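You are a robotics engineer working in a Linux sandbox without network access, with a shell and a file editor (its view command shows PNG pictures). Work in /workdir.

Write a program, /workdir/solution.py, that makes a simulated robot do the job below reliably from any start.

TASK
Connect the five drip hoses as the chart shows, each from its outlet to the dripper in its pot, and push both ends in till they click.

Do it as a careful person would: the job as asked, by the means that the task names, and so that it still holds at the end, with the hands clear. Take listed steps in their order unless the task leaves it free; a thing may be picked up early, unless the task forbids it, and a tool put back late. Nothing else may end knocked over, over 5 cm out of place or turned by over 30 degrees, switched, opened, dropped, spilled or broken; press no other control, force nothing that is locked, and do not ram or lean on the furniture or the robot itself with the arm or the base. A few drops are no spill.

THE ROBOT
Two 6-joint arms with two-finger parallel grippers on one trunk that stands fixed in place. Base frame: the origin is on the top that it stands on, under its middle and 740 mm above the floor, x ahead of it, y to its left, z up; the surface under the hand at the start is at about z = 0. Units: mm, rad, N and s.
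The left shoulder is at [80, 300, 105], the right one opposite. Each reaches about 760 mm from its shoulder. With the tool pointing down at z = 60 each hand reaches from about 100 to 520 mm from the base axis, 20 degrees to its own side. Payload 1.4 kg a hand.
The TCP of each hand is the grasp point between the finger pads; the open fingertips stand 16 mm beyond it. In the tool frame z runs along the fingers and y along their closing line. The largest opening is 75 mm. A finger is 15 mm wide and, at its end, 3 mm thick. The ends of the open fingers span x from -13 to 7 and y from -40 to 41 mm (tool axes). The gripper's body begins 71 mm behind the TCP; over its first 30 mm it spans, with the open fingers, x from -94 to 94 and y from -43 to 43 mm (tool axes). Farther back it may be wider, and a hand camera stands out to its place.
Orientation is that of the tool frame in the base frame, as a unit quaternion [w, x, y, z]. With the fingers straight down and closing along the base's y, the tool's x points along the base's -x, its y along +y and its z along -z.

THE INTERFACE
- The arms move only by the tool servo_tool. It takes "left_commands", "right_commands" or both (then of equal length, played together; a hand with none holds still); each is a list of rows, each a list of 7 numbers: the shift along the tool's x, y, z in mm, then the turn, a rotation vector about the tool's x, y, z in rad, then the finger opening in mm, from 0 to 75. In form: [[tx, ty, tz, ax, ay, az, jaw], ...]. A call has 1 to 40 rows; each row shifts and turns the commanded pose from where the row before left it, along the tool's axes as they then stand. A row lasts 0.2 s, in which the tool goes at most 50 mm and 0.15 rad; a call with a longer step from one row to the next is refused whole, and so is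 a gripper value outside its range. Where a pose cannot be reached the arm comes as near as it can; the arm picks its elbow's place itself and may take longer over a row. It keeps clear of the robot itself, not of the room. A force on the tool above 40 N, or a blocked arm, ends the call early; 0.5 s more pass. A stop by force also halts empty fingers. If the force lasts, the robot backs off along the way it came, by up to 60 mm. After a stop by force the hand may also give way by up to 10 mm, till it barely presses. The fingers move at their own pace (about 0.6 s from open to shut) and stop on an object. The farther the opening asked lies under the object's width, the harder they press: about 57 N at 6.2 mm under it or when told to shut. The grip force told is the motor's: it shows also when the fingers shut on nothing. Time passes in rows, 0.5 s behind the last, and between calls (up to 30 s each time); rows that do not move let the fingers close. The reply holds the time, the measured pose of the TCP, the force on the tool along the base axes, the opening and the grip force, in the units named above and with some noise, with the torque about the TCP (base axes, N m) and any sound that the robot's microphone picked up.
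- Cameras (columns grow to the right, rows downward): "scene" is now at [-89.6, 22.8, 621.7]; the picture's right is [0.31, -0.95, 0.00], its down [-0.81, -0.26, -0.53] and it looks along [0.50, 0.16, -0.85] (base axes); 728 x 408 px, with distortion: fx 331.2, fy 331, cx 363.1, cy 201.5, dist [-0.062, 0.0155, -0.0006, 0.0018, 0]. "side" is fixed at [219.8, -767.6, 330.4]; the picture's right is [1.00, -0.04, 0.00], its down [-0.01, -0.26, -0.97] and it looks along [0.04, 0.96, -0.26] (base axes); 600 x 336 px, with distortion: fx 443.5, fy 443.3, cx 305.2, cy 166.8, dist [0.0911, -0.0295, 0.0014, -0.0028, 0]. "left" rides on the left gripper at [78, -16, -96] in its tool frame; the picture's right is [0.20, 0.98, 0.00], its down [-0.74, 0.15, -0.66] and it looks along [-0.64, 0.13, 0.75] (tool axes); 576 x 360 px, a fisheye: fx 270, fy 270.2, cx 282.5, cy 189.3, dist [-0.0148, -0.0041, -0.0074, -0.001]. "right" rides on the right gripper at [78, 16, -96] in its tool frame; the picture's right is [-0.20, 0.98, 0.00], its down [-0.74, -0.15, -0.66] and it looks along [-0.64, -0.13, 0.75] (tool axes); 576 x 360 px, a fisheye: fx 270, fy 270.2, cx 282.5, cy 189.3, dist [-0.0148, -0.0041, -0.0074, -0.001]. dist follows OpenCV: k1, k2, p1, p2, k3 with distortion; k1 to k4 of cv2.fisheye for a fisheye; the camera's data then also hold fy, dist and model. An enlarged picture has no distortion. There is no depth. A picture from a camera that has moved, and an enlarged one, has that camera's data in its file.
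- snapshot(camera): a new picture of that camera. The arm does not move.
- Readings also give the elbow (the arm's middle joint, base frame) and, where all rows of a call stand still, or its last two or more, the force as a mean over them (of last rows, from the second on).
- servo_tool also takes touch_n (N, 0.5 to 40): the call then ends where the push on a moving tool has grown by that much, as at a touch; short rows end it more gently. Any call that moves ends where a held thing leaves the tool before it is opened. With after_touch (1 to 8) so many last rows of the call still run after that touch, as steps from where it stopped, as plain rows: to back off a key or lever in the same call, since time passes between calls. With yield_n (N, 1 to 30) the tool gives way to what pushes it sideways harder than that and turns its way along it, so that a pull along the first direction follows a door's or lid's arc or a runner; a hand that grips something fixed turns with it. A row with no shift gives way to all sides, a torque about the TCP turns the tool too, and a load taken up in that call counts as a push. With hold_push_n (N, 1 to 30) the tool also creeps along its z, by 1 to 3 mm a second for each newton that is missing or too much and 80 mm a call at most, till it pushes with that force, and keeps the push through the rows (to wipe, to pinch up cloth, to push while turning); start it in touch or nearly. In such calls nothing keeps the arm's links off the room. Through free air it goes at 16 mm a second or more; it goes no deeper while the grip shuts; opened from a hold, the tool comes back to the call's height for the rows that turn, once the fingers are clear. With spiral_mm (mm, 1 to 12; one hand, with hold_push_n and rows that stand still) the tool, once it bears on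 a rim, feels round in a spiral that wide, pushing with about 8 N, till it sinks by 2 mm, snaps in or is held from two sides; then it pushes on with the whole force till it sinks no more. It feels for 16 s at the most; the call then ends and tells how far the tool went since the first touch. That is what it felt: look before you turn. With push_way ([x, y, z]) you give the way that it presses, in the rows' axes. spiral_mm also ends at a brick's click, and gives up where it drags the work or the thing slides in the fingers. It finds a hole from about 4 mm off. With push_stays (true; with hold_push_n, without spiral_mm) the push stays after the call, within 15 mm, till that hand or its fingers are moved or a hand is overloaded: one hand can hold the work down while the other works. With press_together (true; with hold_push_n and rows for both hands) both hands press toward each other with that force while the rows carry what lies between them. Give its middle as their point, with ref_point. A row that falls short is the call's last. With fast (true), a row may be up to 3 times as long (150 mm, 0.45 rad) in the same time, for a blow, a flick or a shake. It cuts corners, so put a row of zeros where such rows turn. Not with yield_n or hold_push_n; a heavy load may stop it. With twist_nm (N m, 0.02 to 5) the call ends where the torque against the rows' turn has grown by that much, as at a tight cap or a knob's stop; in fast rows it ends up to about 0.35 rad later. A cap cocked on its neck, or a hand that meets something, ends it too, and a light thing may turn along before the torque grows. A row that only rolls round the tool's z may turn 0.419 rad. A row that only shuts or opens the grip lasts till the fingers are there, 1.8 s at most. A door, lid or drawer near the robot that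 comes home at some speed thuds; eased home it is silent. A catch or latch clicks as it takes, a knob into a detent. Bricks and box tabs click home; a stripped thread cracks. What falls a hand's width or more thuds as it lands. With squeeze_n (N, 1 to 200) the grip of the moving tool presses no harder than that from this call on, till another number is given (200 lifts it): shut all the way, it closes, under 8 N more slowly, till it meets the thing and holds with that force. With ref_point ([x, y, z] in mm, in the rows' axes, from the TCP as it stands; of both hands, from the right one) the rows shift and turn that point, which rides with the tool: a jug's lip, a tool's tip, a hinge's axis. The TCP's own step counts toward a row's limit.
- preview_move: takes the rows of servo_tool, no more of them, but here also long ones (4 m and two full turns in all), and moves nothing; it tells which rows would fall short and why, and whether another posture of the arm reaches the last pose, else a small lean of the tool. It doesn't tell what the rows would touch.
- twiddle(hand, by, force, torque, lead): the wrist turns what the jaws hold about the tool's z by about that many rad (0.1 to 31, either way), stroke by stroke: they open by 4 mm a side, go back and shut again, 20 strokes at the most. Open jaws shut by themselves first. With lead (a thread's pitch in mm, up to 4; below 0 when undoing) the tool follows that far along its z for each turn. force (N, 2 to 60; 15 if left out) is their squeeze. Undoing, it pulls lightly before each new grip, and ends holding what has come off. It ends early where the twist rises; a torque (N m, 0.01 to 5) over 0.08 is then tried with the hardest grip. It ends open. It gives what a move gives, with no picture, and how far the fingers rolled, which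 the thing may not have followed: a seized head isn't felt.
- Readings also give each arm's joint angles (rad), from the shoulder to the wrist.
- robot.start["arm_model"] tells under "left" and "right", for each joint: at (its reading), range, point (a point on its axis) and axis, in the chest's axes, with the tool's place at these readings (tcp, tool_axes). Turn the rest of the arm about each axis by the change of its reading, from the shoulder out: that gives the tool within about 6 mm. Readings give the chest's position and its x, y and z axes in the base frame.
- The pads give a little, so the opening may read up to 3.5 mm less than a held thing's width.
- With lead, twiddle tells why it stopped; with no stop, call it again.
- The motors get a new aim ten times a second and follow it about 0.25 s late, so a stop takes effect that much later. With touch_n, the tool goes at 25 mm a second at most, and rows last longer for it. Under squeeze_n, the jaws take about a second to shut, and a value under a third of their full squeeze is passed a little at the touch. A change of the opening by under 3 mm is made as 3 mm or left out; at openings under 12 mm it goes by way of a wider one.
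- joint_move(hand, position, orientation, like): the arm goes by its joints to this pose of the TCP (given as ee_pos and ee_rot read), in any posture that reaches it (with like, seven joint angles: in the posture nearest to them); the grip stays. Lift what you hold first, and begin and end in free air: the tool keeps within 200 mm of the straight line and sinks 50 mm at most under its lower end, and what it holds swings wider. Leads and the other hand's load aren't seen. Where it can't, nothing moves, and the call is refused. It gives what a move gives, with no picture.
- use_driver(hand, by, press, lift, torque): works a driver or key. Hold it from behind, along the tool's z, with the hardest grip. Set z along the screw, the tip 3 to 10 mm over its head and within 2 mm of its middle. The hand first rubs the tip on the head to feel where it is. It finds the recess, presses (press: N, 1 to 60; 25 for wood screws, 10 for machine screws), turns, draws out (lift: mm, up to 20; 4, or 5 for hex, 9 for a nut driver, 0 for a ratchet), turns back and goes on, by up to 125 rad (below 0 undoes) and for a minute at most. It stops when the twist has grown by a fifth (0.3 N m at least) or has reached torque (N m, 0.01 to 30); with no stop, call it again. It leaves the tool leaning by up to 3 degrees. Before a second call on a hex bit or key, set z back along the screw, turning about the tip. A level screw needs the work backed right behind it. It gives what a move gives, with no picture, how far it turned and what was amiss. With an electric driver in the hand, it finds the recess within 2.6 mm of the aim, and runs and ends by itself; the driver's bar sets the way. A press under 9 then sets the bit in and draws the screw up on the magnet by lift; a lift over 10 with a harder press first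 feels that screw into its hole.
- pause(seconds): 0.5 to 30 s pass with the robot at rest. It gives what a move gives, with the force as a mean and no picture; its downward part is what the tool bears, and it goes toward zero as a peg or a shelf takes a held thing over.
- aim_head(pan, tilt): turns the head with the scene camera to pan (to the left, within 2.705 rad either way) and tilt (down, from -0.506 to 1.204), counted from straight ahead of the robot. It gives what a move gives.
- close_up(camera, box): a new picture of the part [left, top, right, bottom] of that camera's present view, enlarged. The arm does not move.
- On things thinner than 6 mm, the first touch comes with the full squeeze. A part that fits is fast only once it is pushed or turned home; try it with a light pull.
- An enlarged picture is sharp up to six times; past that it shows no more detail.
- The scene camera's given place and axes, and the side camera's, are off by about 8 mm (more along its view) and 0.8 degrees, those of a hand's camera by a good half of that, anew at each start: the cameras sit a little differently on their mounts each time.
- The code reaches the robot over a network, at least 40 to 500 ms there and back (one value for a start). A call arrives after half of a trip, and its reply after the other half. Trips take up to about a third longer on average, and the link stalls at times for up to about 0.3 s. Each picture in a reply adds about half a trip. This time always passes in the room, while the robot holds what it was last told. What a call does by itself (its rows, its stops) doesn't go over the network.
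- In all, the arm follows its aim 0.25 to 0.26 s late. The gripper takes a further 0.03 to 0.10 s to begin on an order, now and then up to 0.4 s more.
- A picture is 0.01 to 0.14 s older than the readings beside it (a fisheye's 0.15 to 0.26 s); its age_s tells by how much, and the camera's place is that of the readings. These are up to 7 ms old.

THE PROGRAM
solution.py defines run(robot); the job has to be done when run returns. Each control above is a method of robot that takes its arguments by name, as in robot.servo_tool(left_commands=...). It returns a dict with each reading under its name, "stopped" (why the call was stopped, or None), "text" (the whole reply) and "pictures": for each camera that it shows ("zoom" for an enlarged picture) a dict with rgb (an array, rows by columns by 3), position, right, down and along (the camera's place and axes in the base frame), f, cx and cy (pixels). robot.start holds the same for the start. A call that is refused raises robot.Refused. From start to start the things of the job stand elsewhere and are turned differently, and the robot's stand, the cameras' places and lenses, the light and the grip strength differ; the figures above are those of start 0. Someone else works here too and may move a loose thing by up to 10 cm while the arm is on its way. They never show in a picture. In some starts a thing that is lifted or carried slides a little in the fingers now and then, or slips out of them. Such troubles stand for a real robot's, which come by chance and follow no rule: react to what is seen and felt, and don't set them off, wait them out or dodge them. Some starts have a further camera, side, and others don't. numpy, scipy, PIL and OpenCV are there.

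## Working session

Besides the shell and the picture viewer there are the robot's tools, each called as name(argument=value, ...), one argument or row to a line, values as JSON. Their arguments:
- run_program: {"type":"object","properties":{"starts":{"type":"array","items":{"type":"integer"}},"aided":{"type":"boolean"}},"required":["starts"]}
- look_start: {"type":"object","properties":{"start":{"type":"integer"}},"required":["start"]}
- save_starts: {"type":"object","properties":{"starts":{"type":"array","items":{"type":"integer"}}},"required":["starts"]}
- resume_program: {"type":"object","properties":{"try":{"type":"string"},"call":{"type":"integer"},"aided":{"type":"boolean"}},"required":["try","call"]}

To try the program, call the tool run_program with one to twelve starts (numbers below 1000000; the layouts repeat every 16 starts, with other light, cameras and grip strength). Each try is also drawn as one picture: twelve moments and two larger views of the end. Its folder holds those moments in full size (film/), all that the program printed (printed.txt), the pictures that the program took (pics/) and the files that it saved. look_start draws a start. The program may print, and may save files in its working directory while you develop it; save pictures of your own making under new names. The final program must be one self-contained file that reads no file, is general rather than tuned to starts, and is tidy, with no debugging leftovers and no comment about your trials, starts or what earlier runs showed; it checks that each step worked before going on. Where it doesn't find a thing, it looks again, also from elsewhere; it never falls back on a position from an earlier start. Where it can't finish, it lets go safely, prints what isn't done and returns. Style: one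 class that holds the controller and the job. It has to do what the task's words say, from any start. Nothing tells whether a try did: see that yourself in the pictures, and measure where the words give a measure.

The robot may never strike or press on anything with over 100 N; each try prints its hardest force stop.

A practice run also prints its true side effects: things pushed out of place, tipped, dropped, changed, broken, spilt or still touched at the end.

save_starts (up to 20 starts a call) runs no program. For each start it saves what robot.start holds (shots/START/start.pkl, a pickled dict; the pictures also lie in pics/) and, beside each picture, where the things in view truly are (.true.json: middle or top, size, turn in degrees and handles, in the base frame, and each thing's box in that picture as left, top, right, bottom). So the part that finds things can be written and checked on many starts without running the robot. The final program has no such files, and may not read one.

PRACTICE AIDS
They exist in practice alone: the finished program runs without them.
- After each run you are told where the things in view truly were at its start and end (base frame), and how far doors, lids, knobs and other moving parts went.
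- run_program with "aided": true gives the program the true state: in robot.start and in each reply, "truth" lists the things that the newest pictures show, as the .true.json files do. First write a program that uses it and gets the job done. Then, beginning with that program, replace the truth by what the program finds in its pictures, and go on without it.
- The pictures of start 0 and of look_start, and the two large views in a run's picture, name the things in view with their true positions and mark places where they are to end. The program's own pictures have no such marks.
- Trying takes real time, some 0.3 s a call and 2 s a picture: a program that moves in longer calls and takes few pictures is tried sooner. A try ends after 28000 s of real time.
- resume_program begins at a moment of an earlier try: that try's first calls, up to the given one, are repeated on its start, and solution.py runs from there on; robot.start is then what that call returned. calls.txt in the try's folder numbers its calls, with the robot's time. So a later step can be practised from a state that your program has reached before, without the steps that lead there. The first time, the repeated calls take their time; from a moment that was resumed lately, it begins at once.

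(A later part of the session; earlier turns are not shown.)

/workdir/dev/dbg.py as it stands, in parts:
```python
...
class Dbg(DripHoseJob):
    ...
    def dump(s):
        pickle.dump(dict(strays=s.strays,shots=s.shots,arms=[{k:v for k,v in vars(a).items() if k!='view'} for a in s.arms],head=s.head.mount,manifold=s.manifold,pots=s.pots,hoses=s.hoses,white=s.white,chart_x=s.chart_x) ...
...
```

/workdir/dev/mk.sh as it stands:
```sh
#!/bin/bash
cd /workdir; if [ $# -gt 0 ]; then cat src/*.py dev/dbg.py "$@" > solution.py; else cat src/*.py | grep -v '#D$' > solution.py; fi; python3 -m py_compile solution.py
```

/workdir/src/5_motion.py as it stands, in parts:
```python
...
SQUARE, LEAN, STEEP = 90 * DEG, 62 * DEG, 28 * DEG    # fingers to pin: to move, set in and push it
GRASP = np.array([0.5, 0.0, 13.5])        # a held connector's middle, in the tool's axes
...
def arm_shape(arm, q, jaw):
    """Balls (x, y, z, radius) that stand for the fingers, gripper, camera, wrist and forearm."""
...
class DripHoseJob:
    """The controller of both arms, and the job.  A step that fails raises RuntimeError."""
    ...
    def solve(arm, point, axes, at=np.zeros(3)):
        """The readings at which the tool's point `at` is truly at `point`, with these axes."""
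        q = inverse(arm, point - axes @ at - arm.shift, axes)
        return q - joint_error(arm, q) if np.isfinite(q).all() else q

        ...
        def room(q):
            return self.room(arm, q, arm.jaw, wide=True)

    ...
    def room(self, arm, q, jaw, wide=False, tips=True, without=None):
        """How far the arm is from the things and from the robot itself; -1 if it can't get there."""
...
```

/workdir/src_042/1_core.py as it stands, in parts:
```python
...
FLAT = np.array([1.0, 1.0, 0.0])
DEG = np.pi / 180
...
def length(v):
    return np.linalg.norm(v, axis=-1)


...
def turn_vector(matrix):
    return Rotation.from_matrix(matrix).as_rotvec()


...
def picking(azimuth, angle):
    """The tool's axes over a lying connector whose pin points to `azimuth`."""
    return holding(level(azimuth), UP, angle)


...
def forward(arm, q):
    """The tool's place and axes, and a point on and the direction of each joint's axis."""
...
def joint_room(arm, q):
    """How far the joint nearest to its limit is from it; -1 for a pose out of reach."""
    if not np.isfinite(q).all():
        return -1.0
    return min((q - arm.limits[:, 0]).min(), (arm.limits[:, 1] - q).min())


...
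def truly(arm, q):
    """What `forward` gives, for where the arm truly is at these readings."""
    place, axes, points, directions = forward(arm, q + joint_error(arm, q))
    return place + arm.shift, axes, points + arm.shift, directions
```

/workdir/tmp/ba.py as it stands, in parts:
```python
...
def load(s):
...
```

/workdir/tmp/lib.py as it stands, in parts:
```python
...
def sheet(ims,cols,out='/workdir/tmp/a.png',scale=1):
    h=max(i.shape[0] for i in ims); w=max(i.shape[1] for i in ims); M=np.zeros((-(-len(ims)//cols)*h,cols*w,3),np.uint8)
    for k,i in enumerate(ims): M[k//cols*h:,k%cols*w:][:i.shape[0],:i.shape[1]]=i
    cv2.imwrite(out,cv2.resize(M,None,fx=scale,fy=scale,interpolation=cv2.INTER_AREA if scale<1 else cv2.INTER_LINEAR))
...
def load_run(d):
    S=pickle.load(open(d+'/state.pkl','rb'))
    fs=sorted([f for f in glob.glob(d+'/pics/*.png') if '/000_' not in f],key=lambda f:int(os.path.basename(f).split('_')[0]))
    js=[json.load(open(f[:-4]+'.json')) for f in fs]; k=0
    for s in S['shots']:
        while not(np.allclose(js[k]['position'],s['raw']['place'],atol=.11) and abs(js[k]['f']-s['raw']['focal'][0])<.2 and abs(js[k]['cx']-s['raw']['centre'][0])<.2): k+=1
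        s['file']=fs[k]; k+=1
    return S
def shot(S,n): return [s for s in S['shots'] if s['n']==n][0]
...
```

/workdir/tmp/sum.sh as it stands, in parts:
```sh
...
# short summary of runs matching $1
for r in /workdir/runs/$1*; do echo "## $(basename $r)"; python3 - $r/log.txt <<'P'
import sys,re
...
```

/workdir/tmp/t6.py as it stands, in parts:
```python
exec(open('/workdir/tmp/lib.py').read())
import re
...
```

run_program(
  starts=[194,195,198,199,200,201],
  aided=true,
)

```text
start 194: the program ran to its end; ended at 517 s after 347 calls; force stops 0; side effects: none; picture: runs/046_start194/film.png
truly, at the start (base frame, mm): green drip hose middle [273.0, -61.0, 3.0]; green hose connector middle [276.0, 165.0, 6.0], turned -173.0 degrees; green hose connector middle [289.0, -287.0, 6.0], turned -174.0 degrees; black drip hose middle [292.0, 36.0, 3.0]; black hose connector middle [256.0, 257.0, 6.0], turned -177.0 degrees; black hose connector middle [328.0, -186.0, 6.0], turned -172.0 degrees; white drip hose middle [229.0, -59.0, 3.0]; white hose connector middle [200.0, 164.0, 6.0], turned -174.0 degrees; white hose connector middle [248.0, -283.0, 6.0], turned -172.0 degrees; brown drip hose middle [232.0, 95.0, 4.0]; brown hose connector middle [252.0, 320.0, 6.0], turned 174.0 degrees; brown hose connector middle [201.0, -128.0, 6.0], turned 177.0 degrees; grey drip hose middle [120.0, 84.0, 3.0]; grey hose connector middle [183.0, 301.0, 6.0], turned 163.0 degrees; grey hose connector middle [57.0, -134.0, 6.0], turned 163.0 degrees; red orchid pot middle [387.0, 339.0, 74.0], turned -90.0 degrees
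truly, at the end (base frame, mm): green drip hose middle [353.0, 137.0, 65.0]; green hose connector middle [280.0, 149.0, 6.0], turned 177.0 degrees; green hose connector middle [325.0, 182.0, 54.0], turned -150.0 degrees; black drip hose middle [293.0, 36.0, 3.0]; black hose connector middle [256.0, 257.0, 6.0], turned -179.0 degrees; black hose connector middle [328.0, -186.0, 6.0], turned -171.0 degrees; white drip hose middle [422.0, -39.0, 133.0]; white hose connector middle [327.0, 82.0, 55.0], turned -10.0 degrees; white hose connector middle [397.0, -178.0, 107.0], turned -171.0 degrees; brown drip hose middle [436.0, 130.0, 125.0]; brown hose connector middle [407.0, 208.0, 107.0], turned -9.0 degrees; brown hose connector middle [328.0, 32.0, 55.0], turned -170.0 degrees; grey drip hose middle [119.0, 83.0, 3.0]; grey hose connector middle [183.0, 301.0, 6.0], turned 164.0 degrees; grey hose connector middle [55.0, -134.0, 6.0], turned 166.0 degrees; red orchid pot middle [387.0, 339.0, 74.0], turned -90.0 degrees
The grey hose: it was not taken cleanly.
The grey hose: it was not taken cleanly.
The grey hose: it was not taken cleanly.
The grey hose: it was not taken cleanly.
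The green hose: something lies against it.
^^^^^^^^^^^^^^^^^^^^^^^^^^^^^^^^^^^^^^^
  File "solution.py", line 1614, in say
    if a[0]=='==' and (s.nfail>=getattr(s,'maxfail',5) or s.nstep>20): raise KeyError('dev abort')
                                                                       ^^^^^^^^^^^^^^^^^^^^^^^^^^^
KeyError: 'dev abort'

start 195: the program ran to its end; ended at 822 s after 474 calls; force stops 0; side effects: none; picture: runs/046_start195/film.png
truly, at the start (base frame, mm): green drip hose middle [276.0, -13.0, 3.0]; green hose connector middle [278.0, 213.0, 6.0], turned 179.0 degrees; green hose connector middle [273.0, -240.0, 6.0], turned -103.0 degrees; black drip hose middle [356.0, -48.0, 3.0]; black hose connector middle [352.0, 179.0, 6.0], turned -180.0 degrees; black hose connector middle [360.0, -274.0, 6.0], turned -180.0 degrees; white drip hose middle [264.0, -146.0, 3.0]; white hose connector middle [214.0, 75.0, 6.0], turned -166.0 degrees; white hose connector middle [316.0, -367.0, 6.0], turned -166.0 degrees; brown drip hose middle [300.0, -97.0, 4.0]; brown hose connector middle [318.0, 128.0, 6.0], turned 176.0 degrees; brown hose connector middle [281.0, -323.0, 6.0], turned -171.0 degrees; grey drip hose middle [217.0, -169.0, 3.0]; grey hose connector middle [177.0, 54.0, 6.0], turned -170.0 degrees; grey hose connector middle [257.0, -392.0, 6.0], turned -170.0 degrees; purple orchid pot middle [473.0, -339.0, 74.0], turned -101.0 degrees
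truly, at the end (base frame, mm): green drip hose middle [517.0, -3.0, 161.0]; green hose connector middle [418.0, 18.0, 53.0], turned -11.0 degrees; green hose connector middle [497.0, -75.0, 107.0], turned -160.0 degrees; black drip hose middle [494.0, 69.0, 153.0]; black hose connector middle [448.0, 190.0, 107.0], turned -10.0 degrees; black hose connector middle [422.0, -32.0, 53.0], turned -170.0 degrees; white drip hose middle [416.0, -185.0, 99.0]; white hose connector middle [454.0, -335.0, 107.0], turned 10.0 degrees; white hose connector middle [425.0, -82.0, 53.0], turned -169.0 degrees; brown drip hose middle [528.0, -24.0, 119.0]; brown hose connector middle [496.0, 50.0, 107.0], turned -10.0 degrees; brown hose connector middle [428.0, -132.0, 53.0], turned -169.0 degrees; grey drip hose middle [530.0, -237.0, 118.0]; grey hose connector middle [498.0, -199.0, 107.0], turned 10.0 degrees; grey hose connector middle [431.0, -182.0, 53.0], turned -170.0 degrees; purple orchid pot middle [473.0, -339.0, 74.0], turned -99.0 degrees
The green hose: something lies against it.

start 198: the program ran to its end; ended at 836 s after 501 calls; force stops 0; side effects: none; picture: runs/046_start198/film.png
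truly, at the start (base frame, mm): green drip hose middle [331.0, -106.0, 4.0]; green hose connector middle [294.0, 116.0, 6.0], turned -180.0 degrees; green hose connector middle [367.0, -329.0, 6.0], turned -176.0 degrees; black drip hose middle [343.0, -16.0, 4.0]; black hose connector middle [374.0, 207.0, 6.0], turned 166.0 degrees; black hose connector middle [343.0, -236.0, 6.0], turned -150.0 degrees; white drip hose middle [164.0, -77.0, 3.0]; white hose connector middle [136.0, 148.0, 6.0], turned -173.0 degrees; white hose connector middle [193.0, -301.0, 6.0], turned -173.0 degrees; brown drip hose middle [331.0, 42.0, 3.0]; brown hose connector middle [349.0, 268.0, 6.0], turned 173.0 degrees; brown hose connector middle [311.0, -183.0, 6.0], turned 169.0 degrees; grey drip hose middle [234.0, -55.0, 3.0]; grey hose connector middle [236.0, 172.0, 6.0], turned 179.0 degrees; grey hose connector middle [232.0, -281.0, 6.0], turned 179.0 degrees; red orchid pot middle [458.0, 259.0, 74.0], turned -65.0 degrees
truly, at the end (base frame, mm): green drip hose middle [453.0, -22.0, 99.0]; green hose connector middle [491.0, -4.0, 107.0], turned 172.0 degrees; green hose connector middle [419.0, 79.0, 53.0], turned -169.0 degrees; black drip hose middle [488.0, 171.0, 106.0]; black hose connector middle [422.0, 29.0, 53.0], turned -10.0 degrees; black hose connector middle [440.0, 250.0, 107.0], turned 170.0 degrees; white drip hose middle [491.0, -160.0, 112.0]; white hose connector middle [424.0, -21.0, 53.0], turned -10.0 degrees; white hose connector middle [441.0, -288.0, 107.0], turned -170.0 degrees; brown drip hose middle [426.0, 32.0, 74.0]; brown hose connector middle [507.0, 111.0, 107.0], turned -10.0 degrees; brown hose connector middle [426.0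, -71.0, 53.0], turned -168.0 degrees; grey drip hose middle [539.0, -133.0, 130.0]; grey hose connector middle [429.0, -121.0, 53.0], turned -29.0 degrees; grey hose connector middle [498.0, -170.0, 107.0], turned 145.0 degrees; purple orchid pot middle [461.0, -292.0, 74.0], turned -101.0 degrees

start 199: the program ran to its end; ended at 902 s after 506 calls; force stops 0; side effects: none; picture: runs/046_start199/film.png
truly, at the start (base frame, mm): green drip hose middle [323.0, -153.0, 4.0]; green hose connector middle [359.0, 69.0, 6.0], turned 172.0 degrees; green hose connector middle [296.0, -378.0, 6.0], turned 178.0 degrees; black drip hose middle [367.0, -79.0, 3.0]; black hose connector middle [371.0, 148.0, 6.0], turned 179.0 degrees; black hose connector middle [363.0, -305.0, 6.0], turned 178.0 degrees; white drip hose middle [187.0, -165.0, 3.0]; white hose connector middle [173.0, 61.0, 6.0], turned -177.0 degrees; white hose connector middle [201.0, -391.0, 6.0], turned -177.0 degrees; brown drip hose middle [331.0, -48.0, 3.0]; brown hose connector middle [331.0, 179.0, 6.0], turned 178.0 degrees; brown hose connector middle [328.0, -274.0, 6.0], turned 177.0 degrees; grey drip hose middle [206.0, -46.0, 3.0]; grey hose connector middle [190.0, 180.0, 6.0], turned -177.0 degrees; grey hose connector middle [221.0, -272.0, 6.0], turned -176.0 degrees; purple orchid pot middle [437.0, -327.0, 74.0], turned -82.0 degrees
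truly, at the end (base frame, mm): green drip hose middle [428.0, -7.0, 85.0]; green hose connector middle [462.0, -40.0, 107.0], turned 143.0 degrees; green hose connector middle [420.0, 22.0, 53.0], turned -170.0 degrees; black drip hose middle [454.0, 74.0, 122.0]; black hose connector middle [417.0, -28.0, 53.0], turned 35.0 degrees; black hose connector middle [465.0, 193.0, 107.0], turned 36.0 degrees; white drip hose middle [476.0, -221.0, 120.0]; white hose connector middle [417.0, -329.0, 107.0], turned 10.0 degrees; white hose connector middle [414.0, -77.0, 53.0], turned -170.0 degrees; brown drip hose middle [426.0, -26.0, 70.0]; brown hose connector middle [505.0, 40.0, 107.0], turned -10.0 degrees; brown hose connector middle [410.0, -127.0, 54.0], turned -168.0 degrees; grey drip hose middle [437.0, -112.0, 127.0]; grey hose connector middle [490.0, -205.0, 107.0], turned -34.0 degrees; grey hose connector middle [407.0, -177.0, 53.0], turned -170.0 degrees; purple orchid pot middle [437.0, -326.0, 74.0], turned -83.0 degrees
The grey hose: there is no room to take it.

start 200: the program ran to its end; ended at 815 s after 484 calls; force stops 0; side effects: none; picture: runs/046_start200/film.png
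truly, at the start (base frame, mm): green drip hose middle [345.0, -47.0, 3.0]; green hose connector middle [291.0, 173.0, 6.0], turned -167.0 degrees; green hose connector middle [398.0, -267.0, 6.0], turned -169.0 degrees; black drip hose middle [364.0, 21.0, 3.0]; black hose connector middle [353.0, 247.0, 6.0], turned -178.0 degrees; black hose connector middle [374.0, -205.0, 6.0], turned -108.0 degrees; white drip hose middle [210.0, 103.0, 4.0]; white hose connector middle [201.0, 328.0, 6.0], turned -174.0 degrees; white hose connector middle [235.0, -120.0, 6.0], turned -166.0 degrees; brown drip hose middle [293.0, 97.0, 3.0]; brown hose connector middle [260.0, 321.0, 6.0], turned -171.0 degrees; brown hose connector middle [326.0, -128.0, 6.0], turned -171.0 degrees; grey drip hose middle [228.0, 5.0, 3.0]; grey hose connector middle [243.0, 229.0, 6.0], turned 178.0 degrees; grey hose connector middle [208.0, -219.0, 6.0], turned 180.0 degrees; red orchid pot middle [432.0, 291.0, 74.0], turned -85.0 degrees
truly, at the end (base frame, mm): green drip hose middle [434.0, 15.0, 95.0]; green hose connector middle [495.0, 25.0, 107.0], turned -156.0 degrees; green hose connector middle [413.0, 122.0, 53.0], turned -160.0 degrees; black drip hose middle [409.0, 23.0, 60.0]; black hose connector middle [369.0, 157.0, 6.0], turned -169.0 degrees; black hose connector middle [416.0, 72.0, 53.0], turned -169.0 degrees; white drip hose middle [447.0, -90.0, 102.0]; white hose connector middle [420.0, 22.0, 53.0], turned -9.0 degrees; white hose connector middle [479.0, -238.0, 107.0], turned -170.0 degrees; brown drip hose middle [537.0, 58.0, 124.0]; brown hose connector middle [508.0, 140.0, 107.0], turned -11.0 degrees; brown hose connector middle [424.0, -28.0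, 53.0], turned -170.0 degrees; grey drip hose middle [529.0, -120.0, 149.0]; grey hose connector middle [427.0, -77.0, 54.0], turned -10.0 degrees; grey hose connector middle [494.0, -121.0, 107.0], turned -169.0 degrees; red orchid pot middle [432.0, 291.0, 74.0], turned -85.0 degrees
The white hose: something lies against it.
The white hose: there is no room to take it.
The black hose: there is no room to take it.
The black hose: there is no room to take it.
The black hose: there is no room to take it.
^^^^^^^^^^^^^^^^^^^^^^^^^^^^^^^^^^^^^^^
  File "solution.py", line 1614, in say
    if a[0]=='==' and (s.nfail>=getattr(s,'maxfail',5) or s.nstep>20): raise KeyError('dev abort')
                                                                       ^^^^^^^^^^^^^^^^^^^^^^^^^^^
KeyError: 'dev abort'

start 201: the program ran to its end; ended at 775 s after 443 calls; force stops 0; side effects: none; picture: runs/046_start201/film.png
truly, at the start (base frame, mm): green drip hose middle [296.0, -134.0, 3.0]; green hose connector middle [243.0, 86.0, 6.0], turned -155.0 degrees; green hose connector middle [331.0, -358.0, 6.0], turned -172.0 degrees; black drip hose middle [352.0, 59.0, 3.0]; black hose connector middle [365.0, 285.0, 6.0], turned 176.0 degrees; black hose connector middle [338.0, -167.0, 6.0], turned 174.0 degrees; white drip hose middle [192.0, -99.0, 3.0]; white hose connector middle [139.0, 121.0, 6.0], turned -167.0 degrees; white hose connector middle [245.0, -320.0, 6.0], turned -167.0 degrees; brown drip hose middle [319.0, -45.0, 5.0]; brown hose connector middle [303.0, 175.0, 6.0], turned 180.0 degrees; brown hose connector middle [295.0, -261.0, 6.0], turned -176.0 degrees; grey drip hose middle [259.0, 39.0, 3.0]; grey hose connector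 middle [293.0, 263.0, 6.0], turned 173.0 degrees; grey hose connector middle [226.0, -185.0, 6.0], turned 171.0 degrees; purple orchid pot middle [468.0, -283.0, 74.0], turned -102.0 degrees
truly, at the end (base frame, mm): green drip hose middle [432.0, -16.0, 98.0]; green hose connector middle [415.0, 83.0, 53.0], turned 10.0 degrees; green hose connector middle [494.0, -23.0, 107.0], turned -170.0 degrees; black drip hose middle [499.0, 130.0, 140.0]; black hose connector middle [457.0, 254.0, 107.0], turned -10.0 degrees; black hose connector middle [417.0, 34.0, 53.0], turned -170.0 degrees; white drip hose middle [471.0, -145.0, 167.0]; white hose connector middle [419.0, -16.0, 53.0], turned -11.0 degrees; white hose connector middle [448.0, -279.0, 107.0], turned -171.0 degrees; brown drip hose middle [483.0, 36.0, 181.0]; brown hose connector middle [503.0, 112.0, 107.0], turned -11.0 degrees; brown hose connector middle [420.0, -66.0, 53.0], turned -170.0 degrees; grey drip hose middle [426.0, -117.0, 70.0]; grey hose connector middle [422.0, -116.0, 53.0], turned -21.0 degrees; grey hose connector middle [486.0, -155.0, 107.0], turned -170.0 degrees; purple orchid pot middle [468.0, -283.0, 74.0], turned -102.0 degrees
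```

```bash
cd /workdir && tmp/sum.sh 046 | grep -v 'File\|KeyError' | sed 's/ T / /; s/\[[0-9]*\] NOTE snag black \[[^]]*\]//g'; grep -h -A4 '== grey' runs/046_start194/log.txt | cut -c1-110 | head -22; grep -h seen runs/046*/log.txt | awk '{print int($NF)}' | sort -n | uniq -c | tr -s ' \n' ' '
```

```text
## 046_start194

[62] grey L o5 [179 301] -10 | [74] FAIL The grey hose it was not taken cleanly 
[82] brown R o4 [ 197 -127] 10 | w-2.9 16: 28: 30: 30: 32:4 SNAP 32:1 
[127] brown L yellow [246 318] -10 | w-4.8 16: SNAP 28: 
[161] white L o3 [195 164] -10 | w-3.2 16: 28: 30: 30: 32:5 32:2 SNAP 32:2 
[206] grey L o5 [179 301] -10 | [218] FAIL The grey hose it was not taken cleanly [222] NOTE stray [-0.4 0.2 0.1 -0. -0.6 -0.2] 88.8 
[227] green R o1 [ 285 -286] 30 | w-3.6 16: 28: 30: 30: [255] !! row 7 (right hand): the arm was blocked snap 32:2 
[265] white R purple [ 246 -253] 10 | w-4.5 16: SNAP 28: 
[300] grey L o5 [179 301] -10 | [313] FAIL The grey hose it was not taken cleanly [317] NOTE stray [-0.6 0.2 0.1 -0. -0.7 -0.2] 85.6 
[322] grey R o5 [ 54 -135] 10 | [330] FAIL The grey hose it was not taken cleanly 
[338] green L MOVE [274 149] 12 [140 24] -139 | [340] FAIL The green hose something lies against it 
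[347] grey R MOVE [ 52 -135] 12 [ 110 -110] -100 | [347] Traceback (most recent call last):
end 347 516 ring 
## 046_start195
[58] brown R o4 [ 284 -323] 10 | w-3.5 16: SNAP 28:
[97] brown L yellow [323 130] -10 | w-4.7 16: SNAP 28:
[132] black R o2 [ 363 -274] 10 | w-3.3 16: 28: SNAP 30:
[173] black L red [356 171] -10 | w-3.2 16: SNAP 28:
[207] green L o1 [283 215] -10 | w-4.9 16: SNAP 28:
[245] green R blue [ 276 -234] 10 | [247] FAIL The green hose something lies against it
[254] white R o3 [ 319 -366] 10 | w-3. 16: 28: 30: SNAP 30:
[292] green R blue [ 271 -242] 20 | w-4.1 16: 28: 30: 30: SNAP 32:1
[328] grey R o5 [ 261 -394] 10 | w-3.6 16: 28: SNAP 30:
[364] grey R orange [183 47] 10 | w-0.1 w-4.9 16: SNAP 28:
[410] white L MOVE [224 51] 12 [155 -5] 164 |
[432] white R purple [156 -1] 10 | w-4.4 16: SNAP 28: 
end 473 816 ring 0.20
## 046_start198
[62] white L o3 [132 150] -10 | w-4.9 16: SNAP 28:
[98] white R purple [ 191 -302] 10 | w-3.2 16: 28: 30: 30: 32:8 32:6 32:3 32:5 SNAP 32:7
[144] grey L o5 [233 167] -30 | [165] !! row 25 (left hand): the arm was blocked None w-4.2 16: SNAP 28:
[181] grey R orange [ 220 -281] 10 | w-3. 16: 28: 30: 30: 32:5 SNAP 32:1
[226] black L o2 [371 207] -10 | w-3.2 16: SNAP 28:
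[262] brown R o4 [ 304 -184] 10 | w-3.5 16: 28: SNAP 30:
[303] brown L yellow [345 257] -10 | w-4. 16: SNAP 28:
[337] black R MOVE [ 336 -234] 12 [ 200 -140] -142 |
[360] black L red [ 196 -144] -10 | w-4.4 16: SNAP 28:
[394] green L MOVE [323 101] 12 [275 129] 78 |
[419] green R o1 [ 358 -285] 10 | w-4.1 16: SNAP 28:
[455] green R blue [288 141] -10 | w-3.7 16: SNAP 28: 
end 500 831 ring 0.22
## 046_start199
[60] brown R o4 [ 319 -280] 10 | w-3.1 16: 28: SNAP 30:
[96] brown L yellow [326 166] -10 | w-3. 16: SNAP 28:
[131] white R o3 [ 192 -396] 10 | w-4.2 16: SNAP 28:
[165] grey R o5 [ 213 -276] 10 | w-4. 16: SNAP 28:
[202] white R purple [167 54] 10 | w-3.4 16: 28: SNAP 30:
[237] green R o1 [ 285 -378] 10 | w-2.6 16: SNAP 28:
[271] green L MOVE [356 48] 12 [140 84] 166 |
[294] green R blue [153 97] 10 | w-3.9 16: SNAP 28:
[332] grey R orange [197 114] 10 | [334] FAIL The grey hose there is no room to take it
[341] black L o2 [324 125] -10 | w-4.2 16: SNAP 28:
[379] black R MOVE [ 337 -273] 12 [140 -95] -145 |
[402] black L red [ 137 -102] -10 | w-3.4 16: 28: 30: 30: SNAP 32:0
[441] grey L MOVE [263 83] 12 [215 24] 132 |
[464] grey R orange [215 29] 10 | w-4.3 16: SNAP 28: 
end 505 895 ring 0.33
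## 046_start200
[62] white L o3 [200 328] -10 | w-3.4 16: 28: 30: 30: SNAP 32:2
[102] white R purple [ 232 -122] 10 | [104] FAIL The white hose something lies against it
[111] brown R o4 [ 325 -129] 10 | w-4.1 16: SNAP 28:
[157] brown L yellow [262 299] -10 | w-4.3 16: SNAP 28:
[193] grey L o5 [242 229] -10 | w-2.5 16: SNAP 28:
[229] grey R orange [ 205 -220] 10 | w-3.3 16: SNAP 28:
[261] green R o1 [ 396 -268] 20 | w-3.4 16: SNAP 28:
[295] green L blue [307 159] -20 | w-2.9 16: 28: SNAP 30:
[332] black R o2 [ 366 -166] 10 | w-2.5 16: SNAP 28:
[370] white L MOVE [ 239 -110] 12 [ 170 -110] -152 | [372] FAIL The white hose there is no room to take it
[379] white L MOVE [263 -71] 5 [220 69] -94 |
[400] white L MOVE [212 24] 12 [140 -50] -165 |
[423] white R purple [153 -40] 10 | w-4.8 16: SNAP 28:
[457] black L MOVE [365 156] 12 [215 279] 134 | [459] FAIL The black hose there is no room to take it
[466] black L MOVE [365 156] 12 [215 279] 134 | [468] FAIL The black hose there is no room to take it
[475] black L MOVE [365 156] 12 [215 279] 134 | [477] FAIL The black hose there is no room to take it
[484] black L MOVE [365 156] 12 [215 279] 134 | [484] Traceback (most recent call last):
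end 484 814 ring 
## 046_start201
[62] brown R o4 [ 291 -258] 10 | w-4. 16: SNAP 28:
[95] black R o2 [ 333 -162] 10 | w-3.1 16: SNAP 28:
[130] black L red [358 290] -10 | w-4.3 16: SNAP 28:
[163] white L o3 [134 125] -10 | w-4.7 16: SNAP 28:
[197] white R purple [ 245 -320] 10 | w-4.7 16: SNAP 28:
[232] grey L o5 [287 267] -20 | w-2.8 16: SNAP 28:
[268] grey R orange [ 222 -167] 10 | w-4.7 16: SNAP 28:
[303] green R o1 [247 66] 10 | w-3.1 16: 28: SNAP 30:
[341] green R blue [ 332 -264] 10 | w-4.3 16: SNAP 28:
[375] brown L MOVE [283 210] 12 [185 99] 145 |
[398] brown L yellow [182 101] -10 | w-4.5 16: SNAP 28: 
end 442 769 ring 0.31
[62 82] == grey left PLUG outlet 5 [179.3 301.5   6. ] -10
[64 90] seen [1.3 1.7 0. ] -0.3 1.02 clutter 0.0
[73 99] down off [ 1.2 -1.8 14.3] w 24.3 F [-1.8, 1.3, -0.2]
[74 101] shut off [ 1.  -1.9 14.2] w 0.0 F [-0.2, 1.4, 0.4]
[74 101] FAIL The grey hose it was not taken cleanly
--
[206 291] == grey left PLUG outlet 5 [179.3 301.5   6. ] -10
[208 298] seen [1.7 1.7 0. ] -0.4 1.01 clutter 0.0
[217 313] down off [ 2.7  8.7 26.3] w 24.0 F [-0.5, -0.8, -0.4]
[218 315] shut off [ 2.7  8.7 26.4] w 0.0 F [-0.5, 0.7, -0.7]
[218 315] FAIL The grey hose it was not taken cleanly
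--
[300 438] == grey left PLUG outlet 5 [179.3 301.5   6. ] -10
[302 444] seen [1.3 1.8 0. ] -0.1 0.94 clutter 0.0
[312 465] down off [ 9.9 16.8 56.3] w 24.0 F [-0.2, 0.1, 1.4]
[313 467] shut off [ 9.7 16.9 56.4] w 0.0 F [0.5, -1.6, 0.4]
[313 467] FAIL The grey hose it was not taken cleanly
--
[322 480] == grey right PLUG outlet 5 [  54.3 -135.2    6. ] 10
[324 486] seen [-0.7 -2.5  0. ] -0.4 0.99 clutter 0.0
[329 492] down off [-1.3  1.5  5.8] w 24.0 F [0.8, -2.8, 10.4]
[330 493] shut off [-3.2 -3.4  9.4] w 0.0 F [1.4, -1.8, 12.3]
 63 0 2 1 1 2 1 3 1 5 2 7 1 8 1 11 1 56 1 85 1 125 
```

```bash
cd /workdir && grep -h -A2 '^\[370.*==\|^\[457.*==' runs/046_start200/log.txt | cut -c1-110; grep -h -A2 '^\[332.*==' runs/046_start199/log.txt | cut -c1-110;  python3 - <<'P'
exec(open('/workdir/tmp/lib.py').read())
ims=[]
for r,ns in [('046_start200',(104,367,372,455,459)),('046_start199',(334,)),('046_start194',(336,340))]:
    S=load_run('/workdir/runs/'+r)
    for n in ns:
        s=shot(S,n); im=cv2.imread(s['file']); k=390/im.shape[1]; im=cv2.resize(im,None,fx=k,fy=k,interpolation=cv2.INTER_AREA)
        cv2.putText(im,'%d %s'%(s['n'],s['tag']),(3,14),0,.45,(0,255,255),1); ims.append(im)
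sheet(ims,4)
P
```

```text
[370 623] == white left MOVE [ 239.7 -110.1    6. ] 12.0 [ 170.  -110.5    6. ] -152
[372 630] seen [-1.  2.  0.] 1.0 1.03 clutter 0.0
[372 630] FAIL The white hose there is no room to take it
--
[457 768] == black left MOVE [365.7 156.5   6. ] 12.0 [215.  279.5   6. ] 134
[459 774] seen [1.3 0.5 0. ] 1.9 1.00 clutter 2.0
[459 774] FAIL The black hose there is no room to take it
[332 597] == grey right PLUG the orange pot [197.7 114.5   6. ] 10
[334 606] seen [-1.5  3.2  0. ] -2.1 0.82 clutter 0.0
[334 606] FAIL The grey hose there is no room to take itTraceback (most recent call last):
  File "<stdin>", line 6, in <module>
  File "<string>", line 22, in shot
IndexError: list index out of range
```

View /workdir/tmp/a.png

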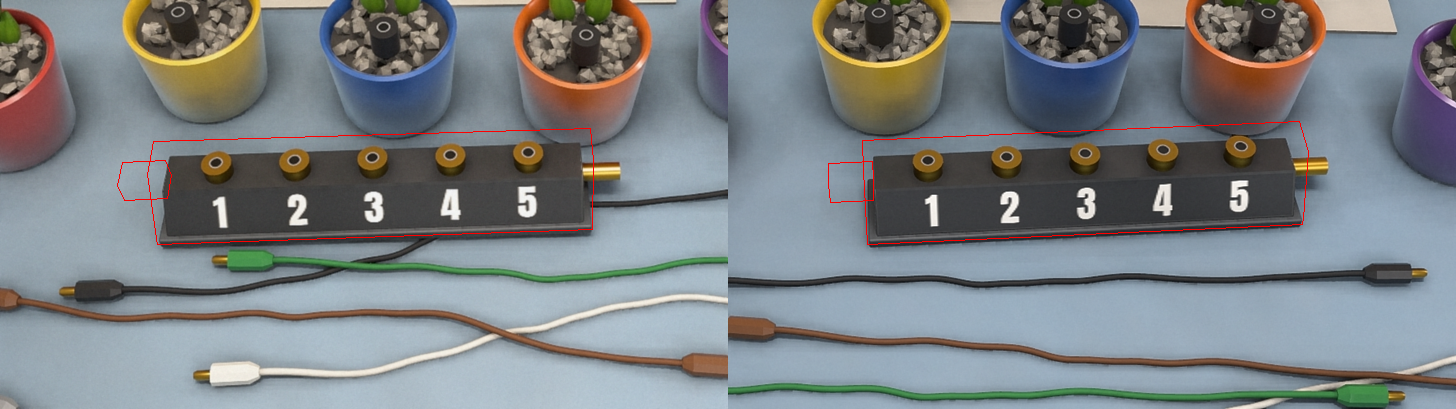

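```bash
cd /workdir && cat > dev/x11.py <<'P'
def run(robot):
    g=DripHoseJob(robot); rng=np.random.default_rng(0); out=[]
    def rows(a,qs):
        P=[forward(a,q)[:2] for q in [a.command,*qs]]
        return [[*(p.T@(b-x)).tolist(),*turn_vector(p.T@q).tolist(),24.] for (x,p),(b,q) in zip(P,P[1:])]
    def test(a,q):
        up=q-np.array([0,.5,0,0,0,0]); qs=[*np.linspace(a.command,up,5)[1:],*np.linspace(up,q,5)[1:]]
        return robot.preview_move(**{a.name+'_commands':rows(a,qs)})['text']
    for a,m,az in ((g.arms[0],(181,303,6),73),(g.arms[1],(54,-137,6),-105),(g.arms[0],(184,338,6),77)):
        q=g.solve(a,np.array(m,float),picking(az*DEG,LEAN),GRASP); print(q,g.room(a,q,24,tips=False),test(a,q)[:420])
    while len(out)<1300:
        a=g.arms[0]; m=np.array([rng.uniform(-20,300),rng.uniform(-60,470),rng.choice([6,6,48])]); az=rng.uniform(-np.pi,np.pi); ang=rng.choice([LEAN,LEAN,SQUARE])
        q=g.solve(a,m,picking(az,ang),GRASP)
        if joint_room(a,q)<.03: continue
        bal=arm_shape(a,q,24); r=g.room(a,q,24,tips=False,wide=True)
        z=min(bal[8:,2]-bal[8:,3])
        if r<-8 or (r>z-1 and length((m-a.base)*FLAT)>190 and length(m*FLAT)>190): continue
        out.append((m,az,ang,q,test(a,q)))
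    pickle.dump(out,open('prev.pkl','wb'))
P
dev/mk.sh dev/x11.py
```

```text
(no output)
```

run_program(
  starts=[2],
  aided=true,
)

```text
start 2: the program ran to its end; ended at 224 s after 1303 calls; force stops 0; side effects: none; picture: runs/047_start2/film.png
truly, at the start (base frame, mm): green drip hose middle [273.0, -61.0, 3.0]; green hose connector middle [276.0, 165.0, 6.0], turned -173.0 degrees; green hose connector middle [289.0, -287.0, 6.0], turned -174.0 degrees; black drip hose middle [292.0, 36.0, 3.0]; black hose connector middle [256.0, 257.0, 6.0], turned -177.0 degrees; black hose connector middle [328.0, -186.0, 6.0], turned -172.0 degrees; white drip hose middle [229.0, -59.0, 3.0]; white hose connector middle [200.0, 164.0, 6.0], turned -174.0 degrees; white hose connector middle [248.0, -283.0, 6.0], turned -172.0 degrees; brown drip hose middle [232.0, 95.0, 4.0]; brown hose connector middle [252.0, 320.0, 6.0], turned 174.0 degrees; brown hose connector middle [201.0, -128.0, 6.0], turned 177.0 degrees; grey drip hose middle [120.0, 84.0, 3.0]; grey hose connector middle [183.0, 301.0, 6.0], turned 163.0 degrees; grey hose connector middle [57.0, -134.0, 6.0], turned 163.0 degrees; red orchid pot middle [388.0, 339.0, 74.0], turned -90.0 degrees
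truly, at the end (base frame, mm): green drip hose middle [273.0, -61.0, 3.0]; green hose connector middle [276.0, 165.0, 6.0], turned -173.0 degrees; green hose connector middle [289.0, -287.0, 6.0], turned -174.0 degrees; black drip hose middle [292.0, 36.0, 3.0]; black hose connector middle [256.0, 257.0, 6.0], turned -177.0 degrees; black hose connector middle [328.0, -186.0, 6.0], turned -172.0 degrees; white drip hose middle [229.0, -59.0, 3.0]; white hose connector middle [200.0, 164.0, 6.0], turned -174.0 degrees; white hose connector middle [248.0, -283.0, 6.0], turned -172.0 degrees; brown drip hose middle [232.0, 95.0, 4.0]; brown hose connector middle [252.0, 320.0, 6.0], turned 174.0 degrees; brown hose connector middle [201.0, -128.0, 6.0], turned 177.0 degrees; grey drip hose middle [120.0, 84.0, 3.0]; grey hose connector middle [183.0, 301.0, 6.0], turned 163.0 degrees; grey hose connector middle [57.0, -134.0, 6.0], turned 163.0 degrees; red orchid pot middle [388.0, 339.0, 74.0], turned -90.0 degrees
[ 0.9 -0.2  2.7  1.   2.  -0.9] 9.587594529251076 left hand would fall short: row 6, 7, 8 (row 6: the arm would meet the robot's body; short by 5.0 mm and 0.052 rad; no clear posture reaches the last pose from here; it does with the tool turned by [0.07, 0.227, 0.122] rad about the base axes)
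[1.5 0.4 2.1 1.2 1.5 0.2] 1.0742262858585718 right hand would fall short: row 6, 7, 8 (row 6: the arm would meet the robot's body; short by 11.0 mm and 0.07 rad; no clear posture reaches the last pose from here; it does with the tool turned by [0.122, 0.454, -0.244] rad about the base axes)
[ 0.7 -0.3  2.7  1.   2.  -1. ] 9.587594529252064 left hand would fall short: row 7, 8 (row 7: the arm would meet the robot's body; short by 8.0 mm and 0.07 rad; no clear posture reaches the last pose from here; it does with the tool turned by [0.052, 0.227, 0.122] rad about the base axes)
```

```bash
cd /workdir && cat > tmp/t7.py <<'P'
exec(open('/workdir/tmp/lib.py').read())
import re,collections
D=pickle.load(open('/workdir/runs/047_start2/prev.pkl','rb'))
class R_: pass
r=R_(); r.start=pickle.load(open('/workdir/shots/2/start.pkl','rb')); g=DripHoseJob(r); a=g.arms[0]
print(collections.Counter(re.sub(r'[-\d.]+,? ?','',d[4])[:80] for d in D).most_common(6))
X=[];Y=[]
for m,az,ang,q,t in D:
    rows=re.match(r'.*short: row ([\d, ]+)',t); rows=[int(x) for x in re.findall(r'\d+',rows[1])] if rows else []
    if rows and min(rows)<=4: continue
    balls=arm_shape(a,q,24)[8:]; sh,el=truly(a,q)[2][1:3]
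    def gap(own): own=np.array(own); h=balls[:-4,None]; return (length(h[...,:3]-own[:,:3])-h[...,3]-own[:,3]).min()
    X.append([gap([(*p,42) for p in np.linspace(sh,el,8)]),gap([(80,300,z,62) for z in (40,100)]),gap([(-.15*z,0,z,50) for z in range(0,500,40)]),*m,az,ang,*q]); Y.append(bool(rows))
X=np.array(X);Y=np.array(Y); print(len(X),Y.sum())
pickle.dump((X,Y),open('/workdir/tmp/prev.pkl','wb'))
import matplotlib; matplotlib.use('Agg'); import matplotlib.pyplot as plt
f,ax=plt.subplots(1,3,figsize=(15,5)); c=np.where(Y,'r','g')
ax[0].scatter(X[:,0],X[:,1],c=c,s=6); ax[0].set(xlabel='upper',ylabel='base',xlim=(-10,120),ylim=(-10,120))
ax[1].scatter(X[:,2],np.minimum(X[:,0],X[:,1]),c=c,s=6); ax[1].set(xlabel='trunk',xlim=(-10,150),ylim=(-10,200))
ax[2].scatter(X[:,4],X[:,3],c=c,s=6); plt.tight_layout(); plt.savefig('/workdir/tmp/a.png',dpi=90)
P
python3 tmp/t7.py
```

```text
[('every row is in reach', 836), ("left hand would fall short: row (row : the arm would meet the robot's body; shor", 464)]
1040 204Traceback (most recent call last):
  File "/workdir/tmp/t7.py", line 16, in <module>
    import matplotlib; matplotlib.use('Agg'); import matplotlib.pyplot as plt
    ^^^^^^^^^^^^^^^^^
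ModuleNotFoundError: No module named 'matplotlib'
```

View /workdir/tmp/a.png

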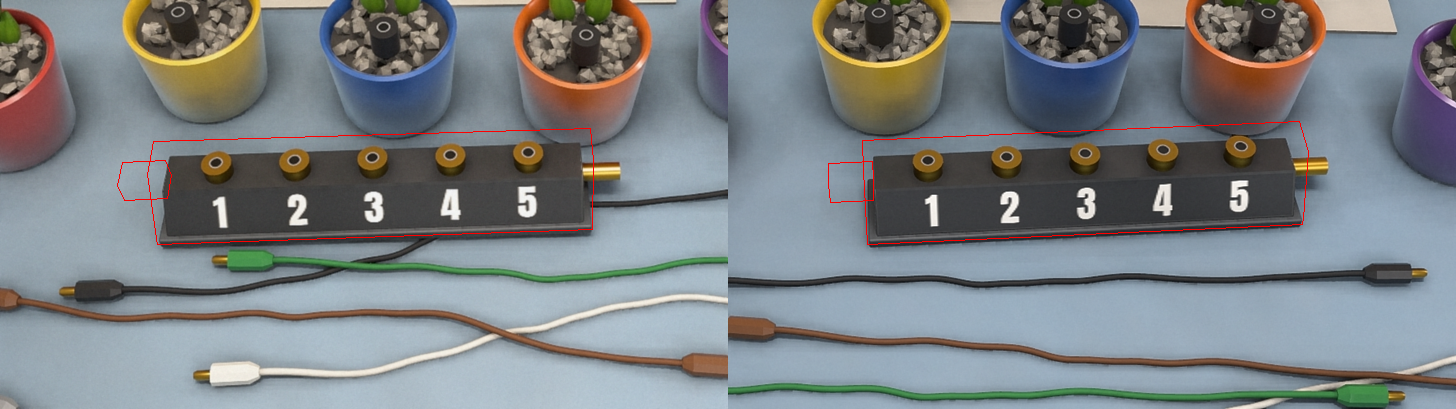

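```bash
cd /workdir && cat > tmp/t7.py <<'P'
exec(open('/workdir/tmp/lib.py').read())
import re,collections
D=pickle.load(open('/workdir/runs/047_start2/prev.pkl','rb'))
class R_: pass
r=R_(); r.start=pickle.load(open('/workdir/shots/2/start.pkl','rb')); g=DripHoseJob(r); a=g.arms[0]
Q=[];Y=[]
for m,az,ang,q,t in D:
    rows=re.match(r'.*short: row ([\d, ]+)',t); rows=[int(x) for x in re.findall(r'\d+',rows[1])] if rows else []
    up=q-np.array([0,.5,0,0,0,0]); qs=[*np.linspace(a.command,up,5)[1:],*np.linspace(up,q,5)[1:]]
    for i,x in enumerate(qs,1):
        if i<3: continue
        bad=bool(rows) and i==min(rows)
        if bad or (i in (4,8)) or (rows and i==min(rows)-1): Q.append(x); Y.append(bad)
        if bad: break
Q=np.array(Q);Y=np.array(Y); pickle.dump((Q,Y),open('/workdir/tmp/prev.pkl','wb'))
X=[]
for q in Q:
    balls=arm_shape(a,q,24); sh,el=truly(a,q)[2][1:3]
    def gap(own,h=balls[:-4,None]): own=np.array(own); return (length(h[...,:3]-own[:,:3])-h[...,3]-own[:,3]).min()
    X.append([gap([(*p,42) for p in np.linspace(sh,el,8)]),gap([(80,300,z,62) for z in (40,100)]),gap([(-.15*z,0,z,50) for z in range(0,700,40)],balls[:,None])])
X=np.array(X); print(len(X),Y.sum())
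def sc(x,y,Y,lim=200):
    im=np.full((450,450,3),255,np.uint8); k=440/(lim+40)
    for v in range(0,lim,20): cv2.line(im,(int((v+40)*k),0),(int((v+40)*k),450),(220,)*3 if v else (0,0,0)); cv2.line(im,(0,449-int((v+40)*k)),(450,449-int((v+40)*k)),(220,)*3 if v else (0,0,0))
    for u,v,b in sorted(zip(x,y,Y),key=lambda t:t[2]): cv2.circle(im,(int((min(u,lim)+40)*k),449-int((min(v,lim)+40)*k)),2,(0,0,255) if b else (0,160,0),-1)
    return im
far=X[:,2]>70
sheet([sc(X[far,0],X[far,1],Y[far]),sc(X[:,2],X[:,:2].min(1),Y)],2)
P
python3 tmp/t7.py
```

```text
2752 464
```

View /workdir/tmp/a.png

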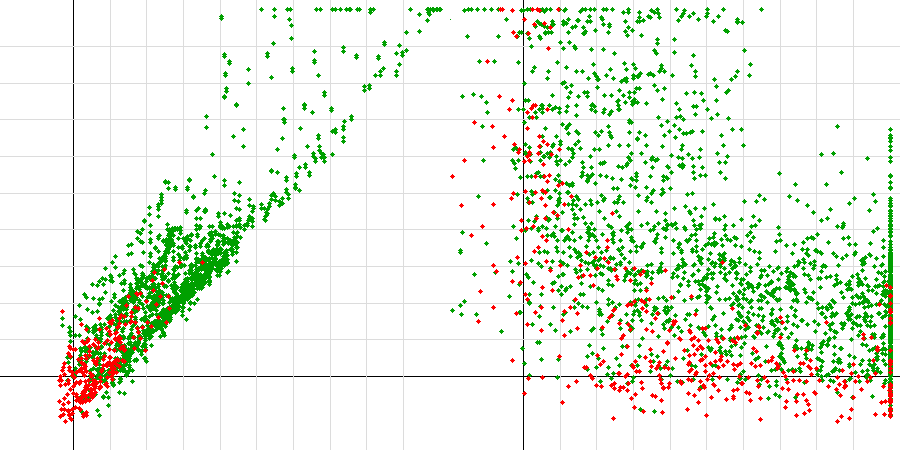

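```bash
cd /workdir && cat >> tmp/t7.py <<'P'
bad=Y&(X[:,:2].min(1)>25)&(X[:,2]>45)
print(bad.sum())
for q,x in list(zip(Q[bad],X[bad]))[::4]:
    p,A,j,d=forward(a,q); print(q,x.round(),p.round(),j[4].round())
P
python3 tmp/t7.py
```

```text
2752 464
66
[ 2.79 -0.53  2.69  0.96  2.01 -1.07] [34. 38. 94.] [ -5. 164.  37.] [-58. 257. 172.]
[ 1.4  -0.13  2.3   1.31  1.41  0.31] [29. 37. 53.] [ 39. 191.  70.] [ 94. 106. 209.]
[ 2.72 -0.77  2.69  0.99  1.99 -0.98] [25. 29. 90.] [ -2. 162.  56.] [-35. 257. 195.]
[ 2.75 -0.62  2.74  0.92  2.04 -1.25] [30. 44. 82.] [ -3. 153.  39.] [-46. 256. 169.]
[-2.43 -0.48  2.55  1.17  1.13  1.09] [ 29.  39. 216.] [ 52. 446.  70.] [-42. 387. 201.]
[ 2.37 -0.34  2.3   1.06  1.88 -0.65] [59. 69. 56.] [-10. 125.  89.] [-76. 168. 242.]
[ 2.35 -0.29  2.25  1.1   1.84 -0.56] [53. 69. 51.] [-16. 127.  91.] [-81. 157. 248.]
[-2.54  0.02  2.46  1.05  1.26  0.64] [ 45.  57. 245.] [ 14. 423.  18.] [-102.  410.  144.]
[ 2.54 -0.57  2.71  0.89  2.04 -1.28] [40. 50. 66.] [ 19. 135.  42.] [-43. 230. 172.]
[ 1.29 -0.42  2.62  0.9   1.12  1.14] [56. 57. 64.] [ -6. 137.  45.] [101. 156. 178.]
[-2.18 -0.4   2.57  0.97  1.57  1.46] [ 50.  59. 198.] [ 10. 447.  19.] [-28. 426. 186.]
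[ 2.35 -0.3   2.26  1.09  1.85 -0.58] [55. 69. 51.] [-13. 125.  91.] [-78. 159. 247.]
[ 1.19 -0.39  2.59  0.93  1.14  1.05] [51. 52. 70.] [ 12. 138.  44.] [116. 157. 179.]
[-2.46 -0.56  2.63  0.98  1.16  0.94] [ 32.  35. 218.] [ 31. 451.  50.] [-41. 382. 190.]
[ 1.47 -0.87  2.62  1.02  1.57  1.34] [32. 30. 83.] [ 32. 148.  64.] [ 70. 204. 222.]
[-0.72 -0.12  2.38  1.2   1.94 -0.81] [ 52.  44. 229.] [ 89. 443.  60.] [204. 426. 186.]
[ 2.58 -0.53  2.76  0.81  2.06 -1.54] [40. 51. 59.] [  6. 128.  32.] [-46. 233. 157.]
```

```bash
cd /workdir && cat > tmp/t8.py <<'P'
exec(open('/workdir/tmp/lib.py').read())
from scipy.optimize import minimize
class R_: pass
r=R_(); r.start=pickle.load(open('/workdir/shots/2/start.pkl','rb')); g=DripHoseJob(r); a=g.arms[0]
Q,Y=pickle.load(open('/workdir/tmp/prev.pkl','rb'))
B=np.array([arm_shape(a,q,24) for q in Q]); JJ=np.array([truly(a,q)[2] for q in Q])
def seg(P,A,Bb):
    d=Bb-A; t=np.clip(((P-A)*d).sum(-1)/(d*d).sum(-1),0,1); return length(P-A-t[...,None]*d)
P=B[...,:3]; Rr=B[...,3]
up=(seg(P[:,:-4],JJ[:,None,1],JJ[:,None,2])-Rr[:,:-4]).min(1)
def gaps(x):
    x0,z0,L,R,Rb,zb,Ru,Rt,sl,tx=x
    return np.array([(seg(P,np.array([x0,300-L,z0]),np.array([x0,300+L,z0]))-Rr).min(1)-R,(seg(P[:,:-4],np.array([80,300,0.]),np.array([80,300,zb]))-Rr[:,:-4]).min(1)-Rb,up-Ru,
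       (seg(P,np.array([tx,0,0.]),np.array([tx-sl/100*600,0,600.]))-Rr).min(1)-Rt])
def loss(x):
    m=gaps(x).min(0)/4; return (np.logaddexp(0,m)*Y*2+np.logaddexp(0,-m)*~Y).sum()
best=None
for x in ([60,20,90,80,62,100,42,60,15,0],[40,0,100,100,70,100,50,60,5,0]):
    o=minimize(loss,x,method='Powell',options=dict(maxfev=2500)); print(o.x.round(),o.fun)
    if best is None or o.fun<best.fun: best=o
G=gaps(best.x); m=G.min(0)
for t in (-10,-5,0,5,10,15,20): print(t,'bad above',(m[Y]>t).sum(),'good below',(m[~Y]<=t).sum())
print(np.bincount(G.argmin(0)[Y]))
for q,x in list(zip(Q[Y&(m>8)],G.T[Y&(m>8)]))[:12]:
    p,A,j,d=forward(a,q); print(q,x.round(),p.round(),j[4].round())
P
python3 tmp/t8.py
```

```text
[ 58.  69.  71.  58.  58. 109.  41.  63.  58.  22.] 1073.2943414539354
[-126.  121.  141.   22.  -62.  125.   61.   54.   52.   33.] 2003.8258871404826
-10 bad above 287 good below 74
-5 bad above 191 good below 119
0 bad above 104 good below 212
5 bad above 42 good below 349
10 bad above 14 good below 502
15 bad above 4 good below 651
20 bad above 3 good below 767
[221 104  23 116]
[ 1.71  0.2   1.52  1.37  1.94 -0.82] [191. 226. 138.  13.] [108. -15. 169.] [ 15. -25. 313.]
[ 2.37 -0.42  2.4   1.03  1.91 -0.72] [32. 60. 59. 23.] [  3. 130.  81.] [-63. 181. 232.]
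[ 2.4  -0.41  2.19  1.2   1.94 -0.8 ] [ 68. 108.  90.  23.] [ -6. 118. 136.] [-71. 179. 284.]
[ 2.32 -0.42  2.39  1.    1.94 -0.82] [40. 76. 75. 12.] [ 11. 115.  87.] [-58. 173. 233.]
[ 2.49 -0.65  2.59  0.78  2.05 -1.4 ] [46. 96. 81. 11.] [-16.  96.  96.] [-51. 215. 215.]
[ 1.53 -0.18  2.31  0.88  1.57  0.8 ] [ 47. 110. 106.   8.] [37. 88. 43.] [ 69.  80. 212.]
[-0.72 -1.05  2.64  1.05  1.57  1.49] [11. 10. 21. 67.] [201. 365.  78.] [114. 347. 226.]
[ 0.53 -0.96  2.49  1.24  1.57 -1.61] [ 25.  12.  29. 188.] [199. 269. 104.] [123. 263. 258.]
[ 2.43 -0.4   2.36  0.94  1.99 -0.99] [ 66. 109.  99.  13.] [-20.  96. 101.] [-80. 179. 239.]
[ 2.37 -0.34  2.3   1.06  1.88 -0.65] [48. 68. 60. 10.] [-10. 125.  89.] [-76. 168. 242.]
[ 2.56 -0.59  2.55  0.88  2.02 -1.14] [35. 80. 72. 33.] [-19. 118.  85.] [-61. 221. 217.]
[ 2.65 -0.58  2.57  1.1   1.37  0.4 ] [ 14.  29.   8. 103.] [-48. 300.  47.] [-52. 240. 208.]
```

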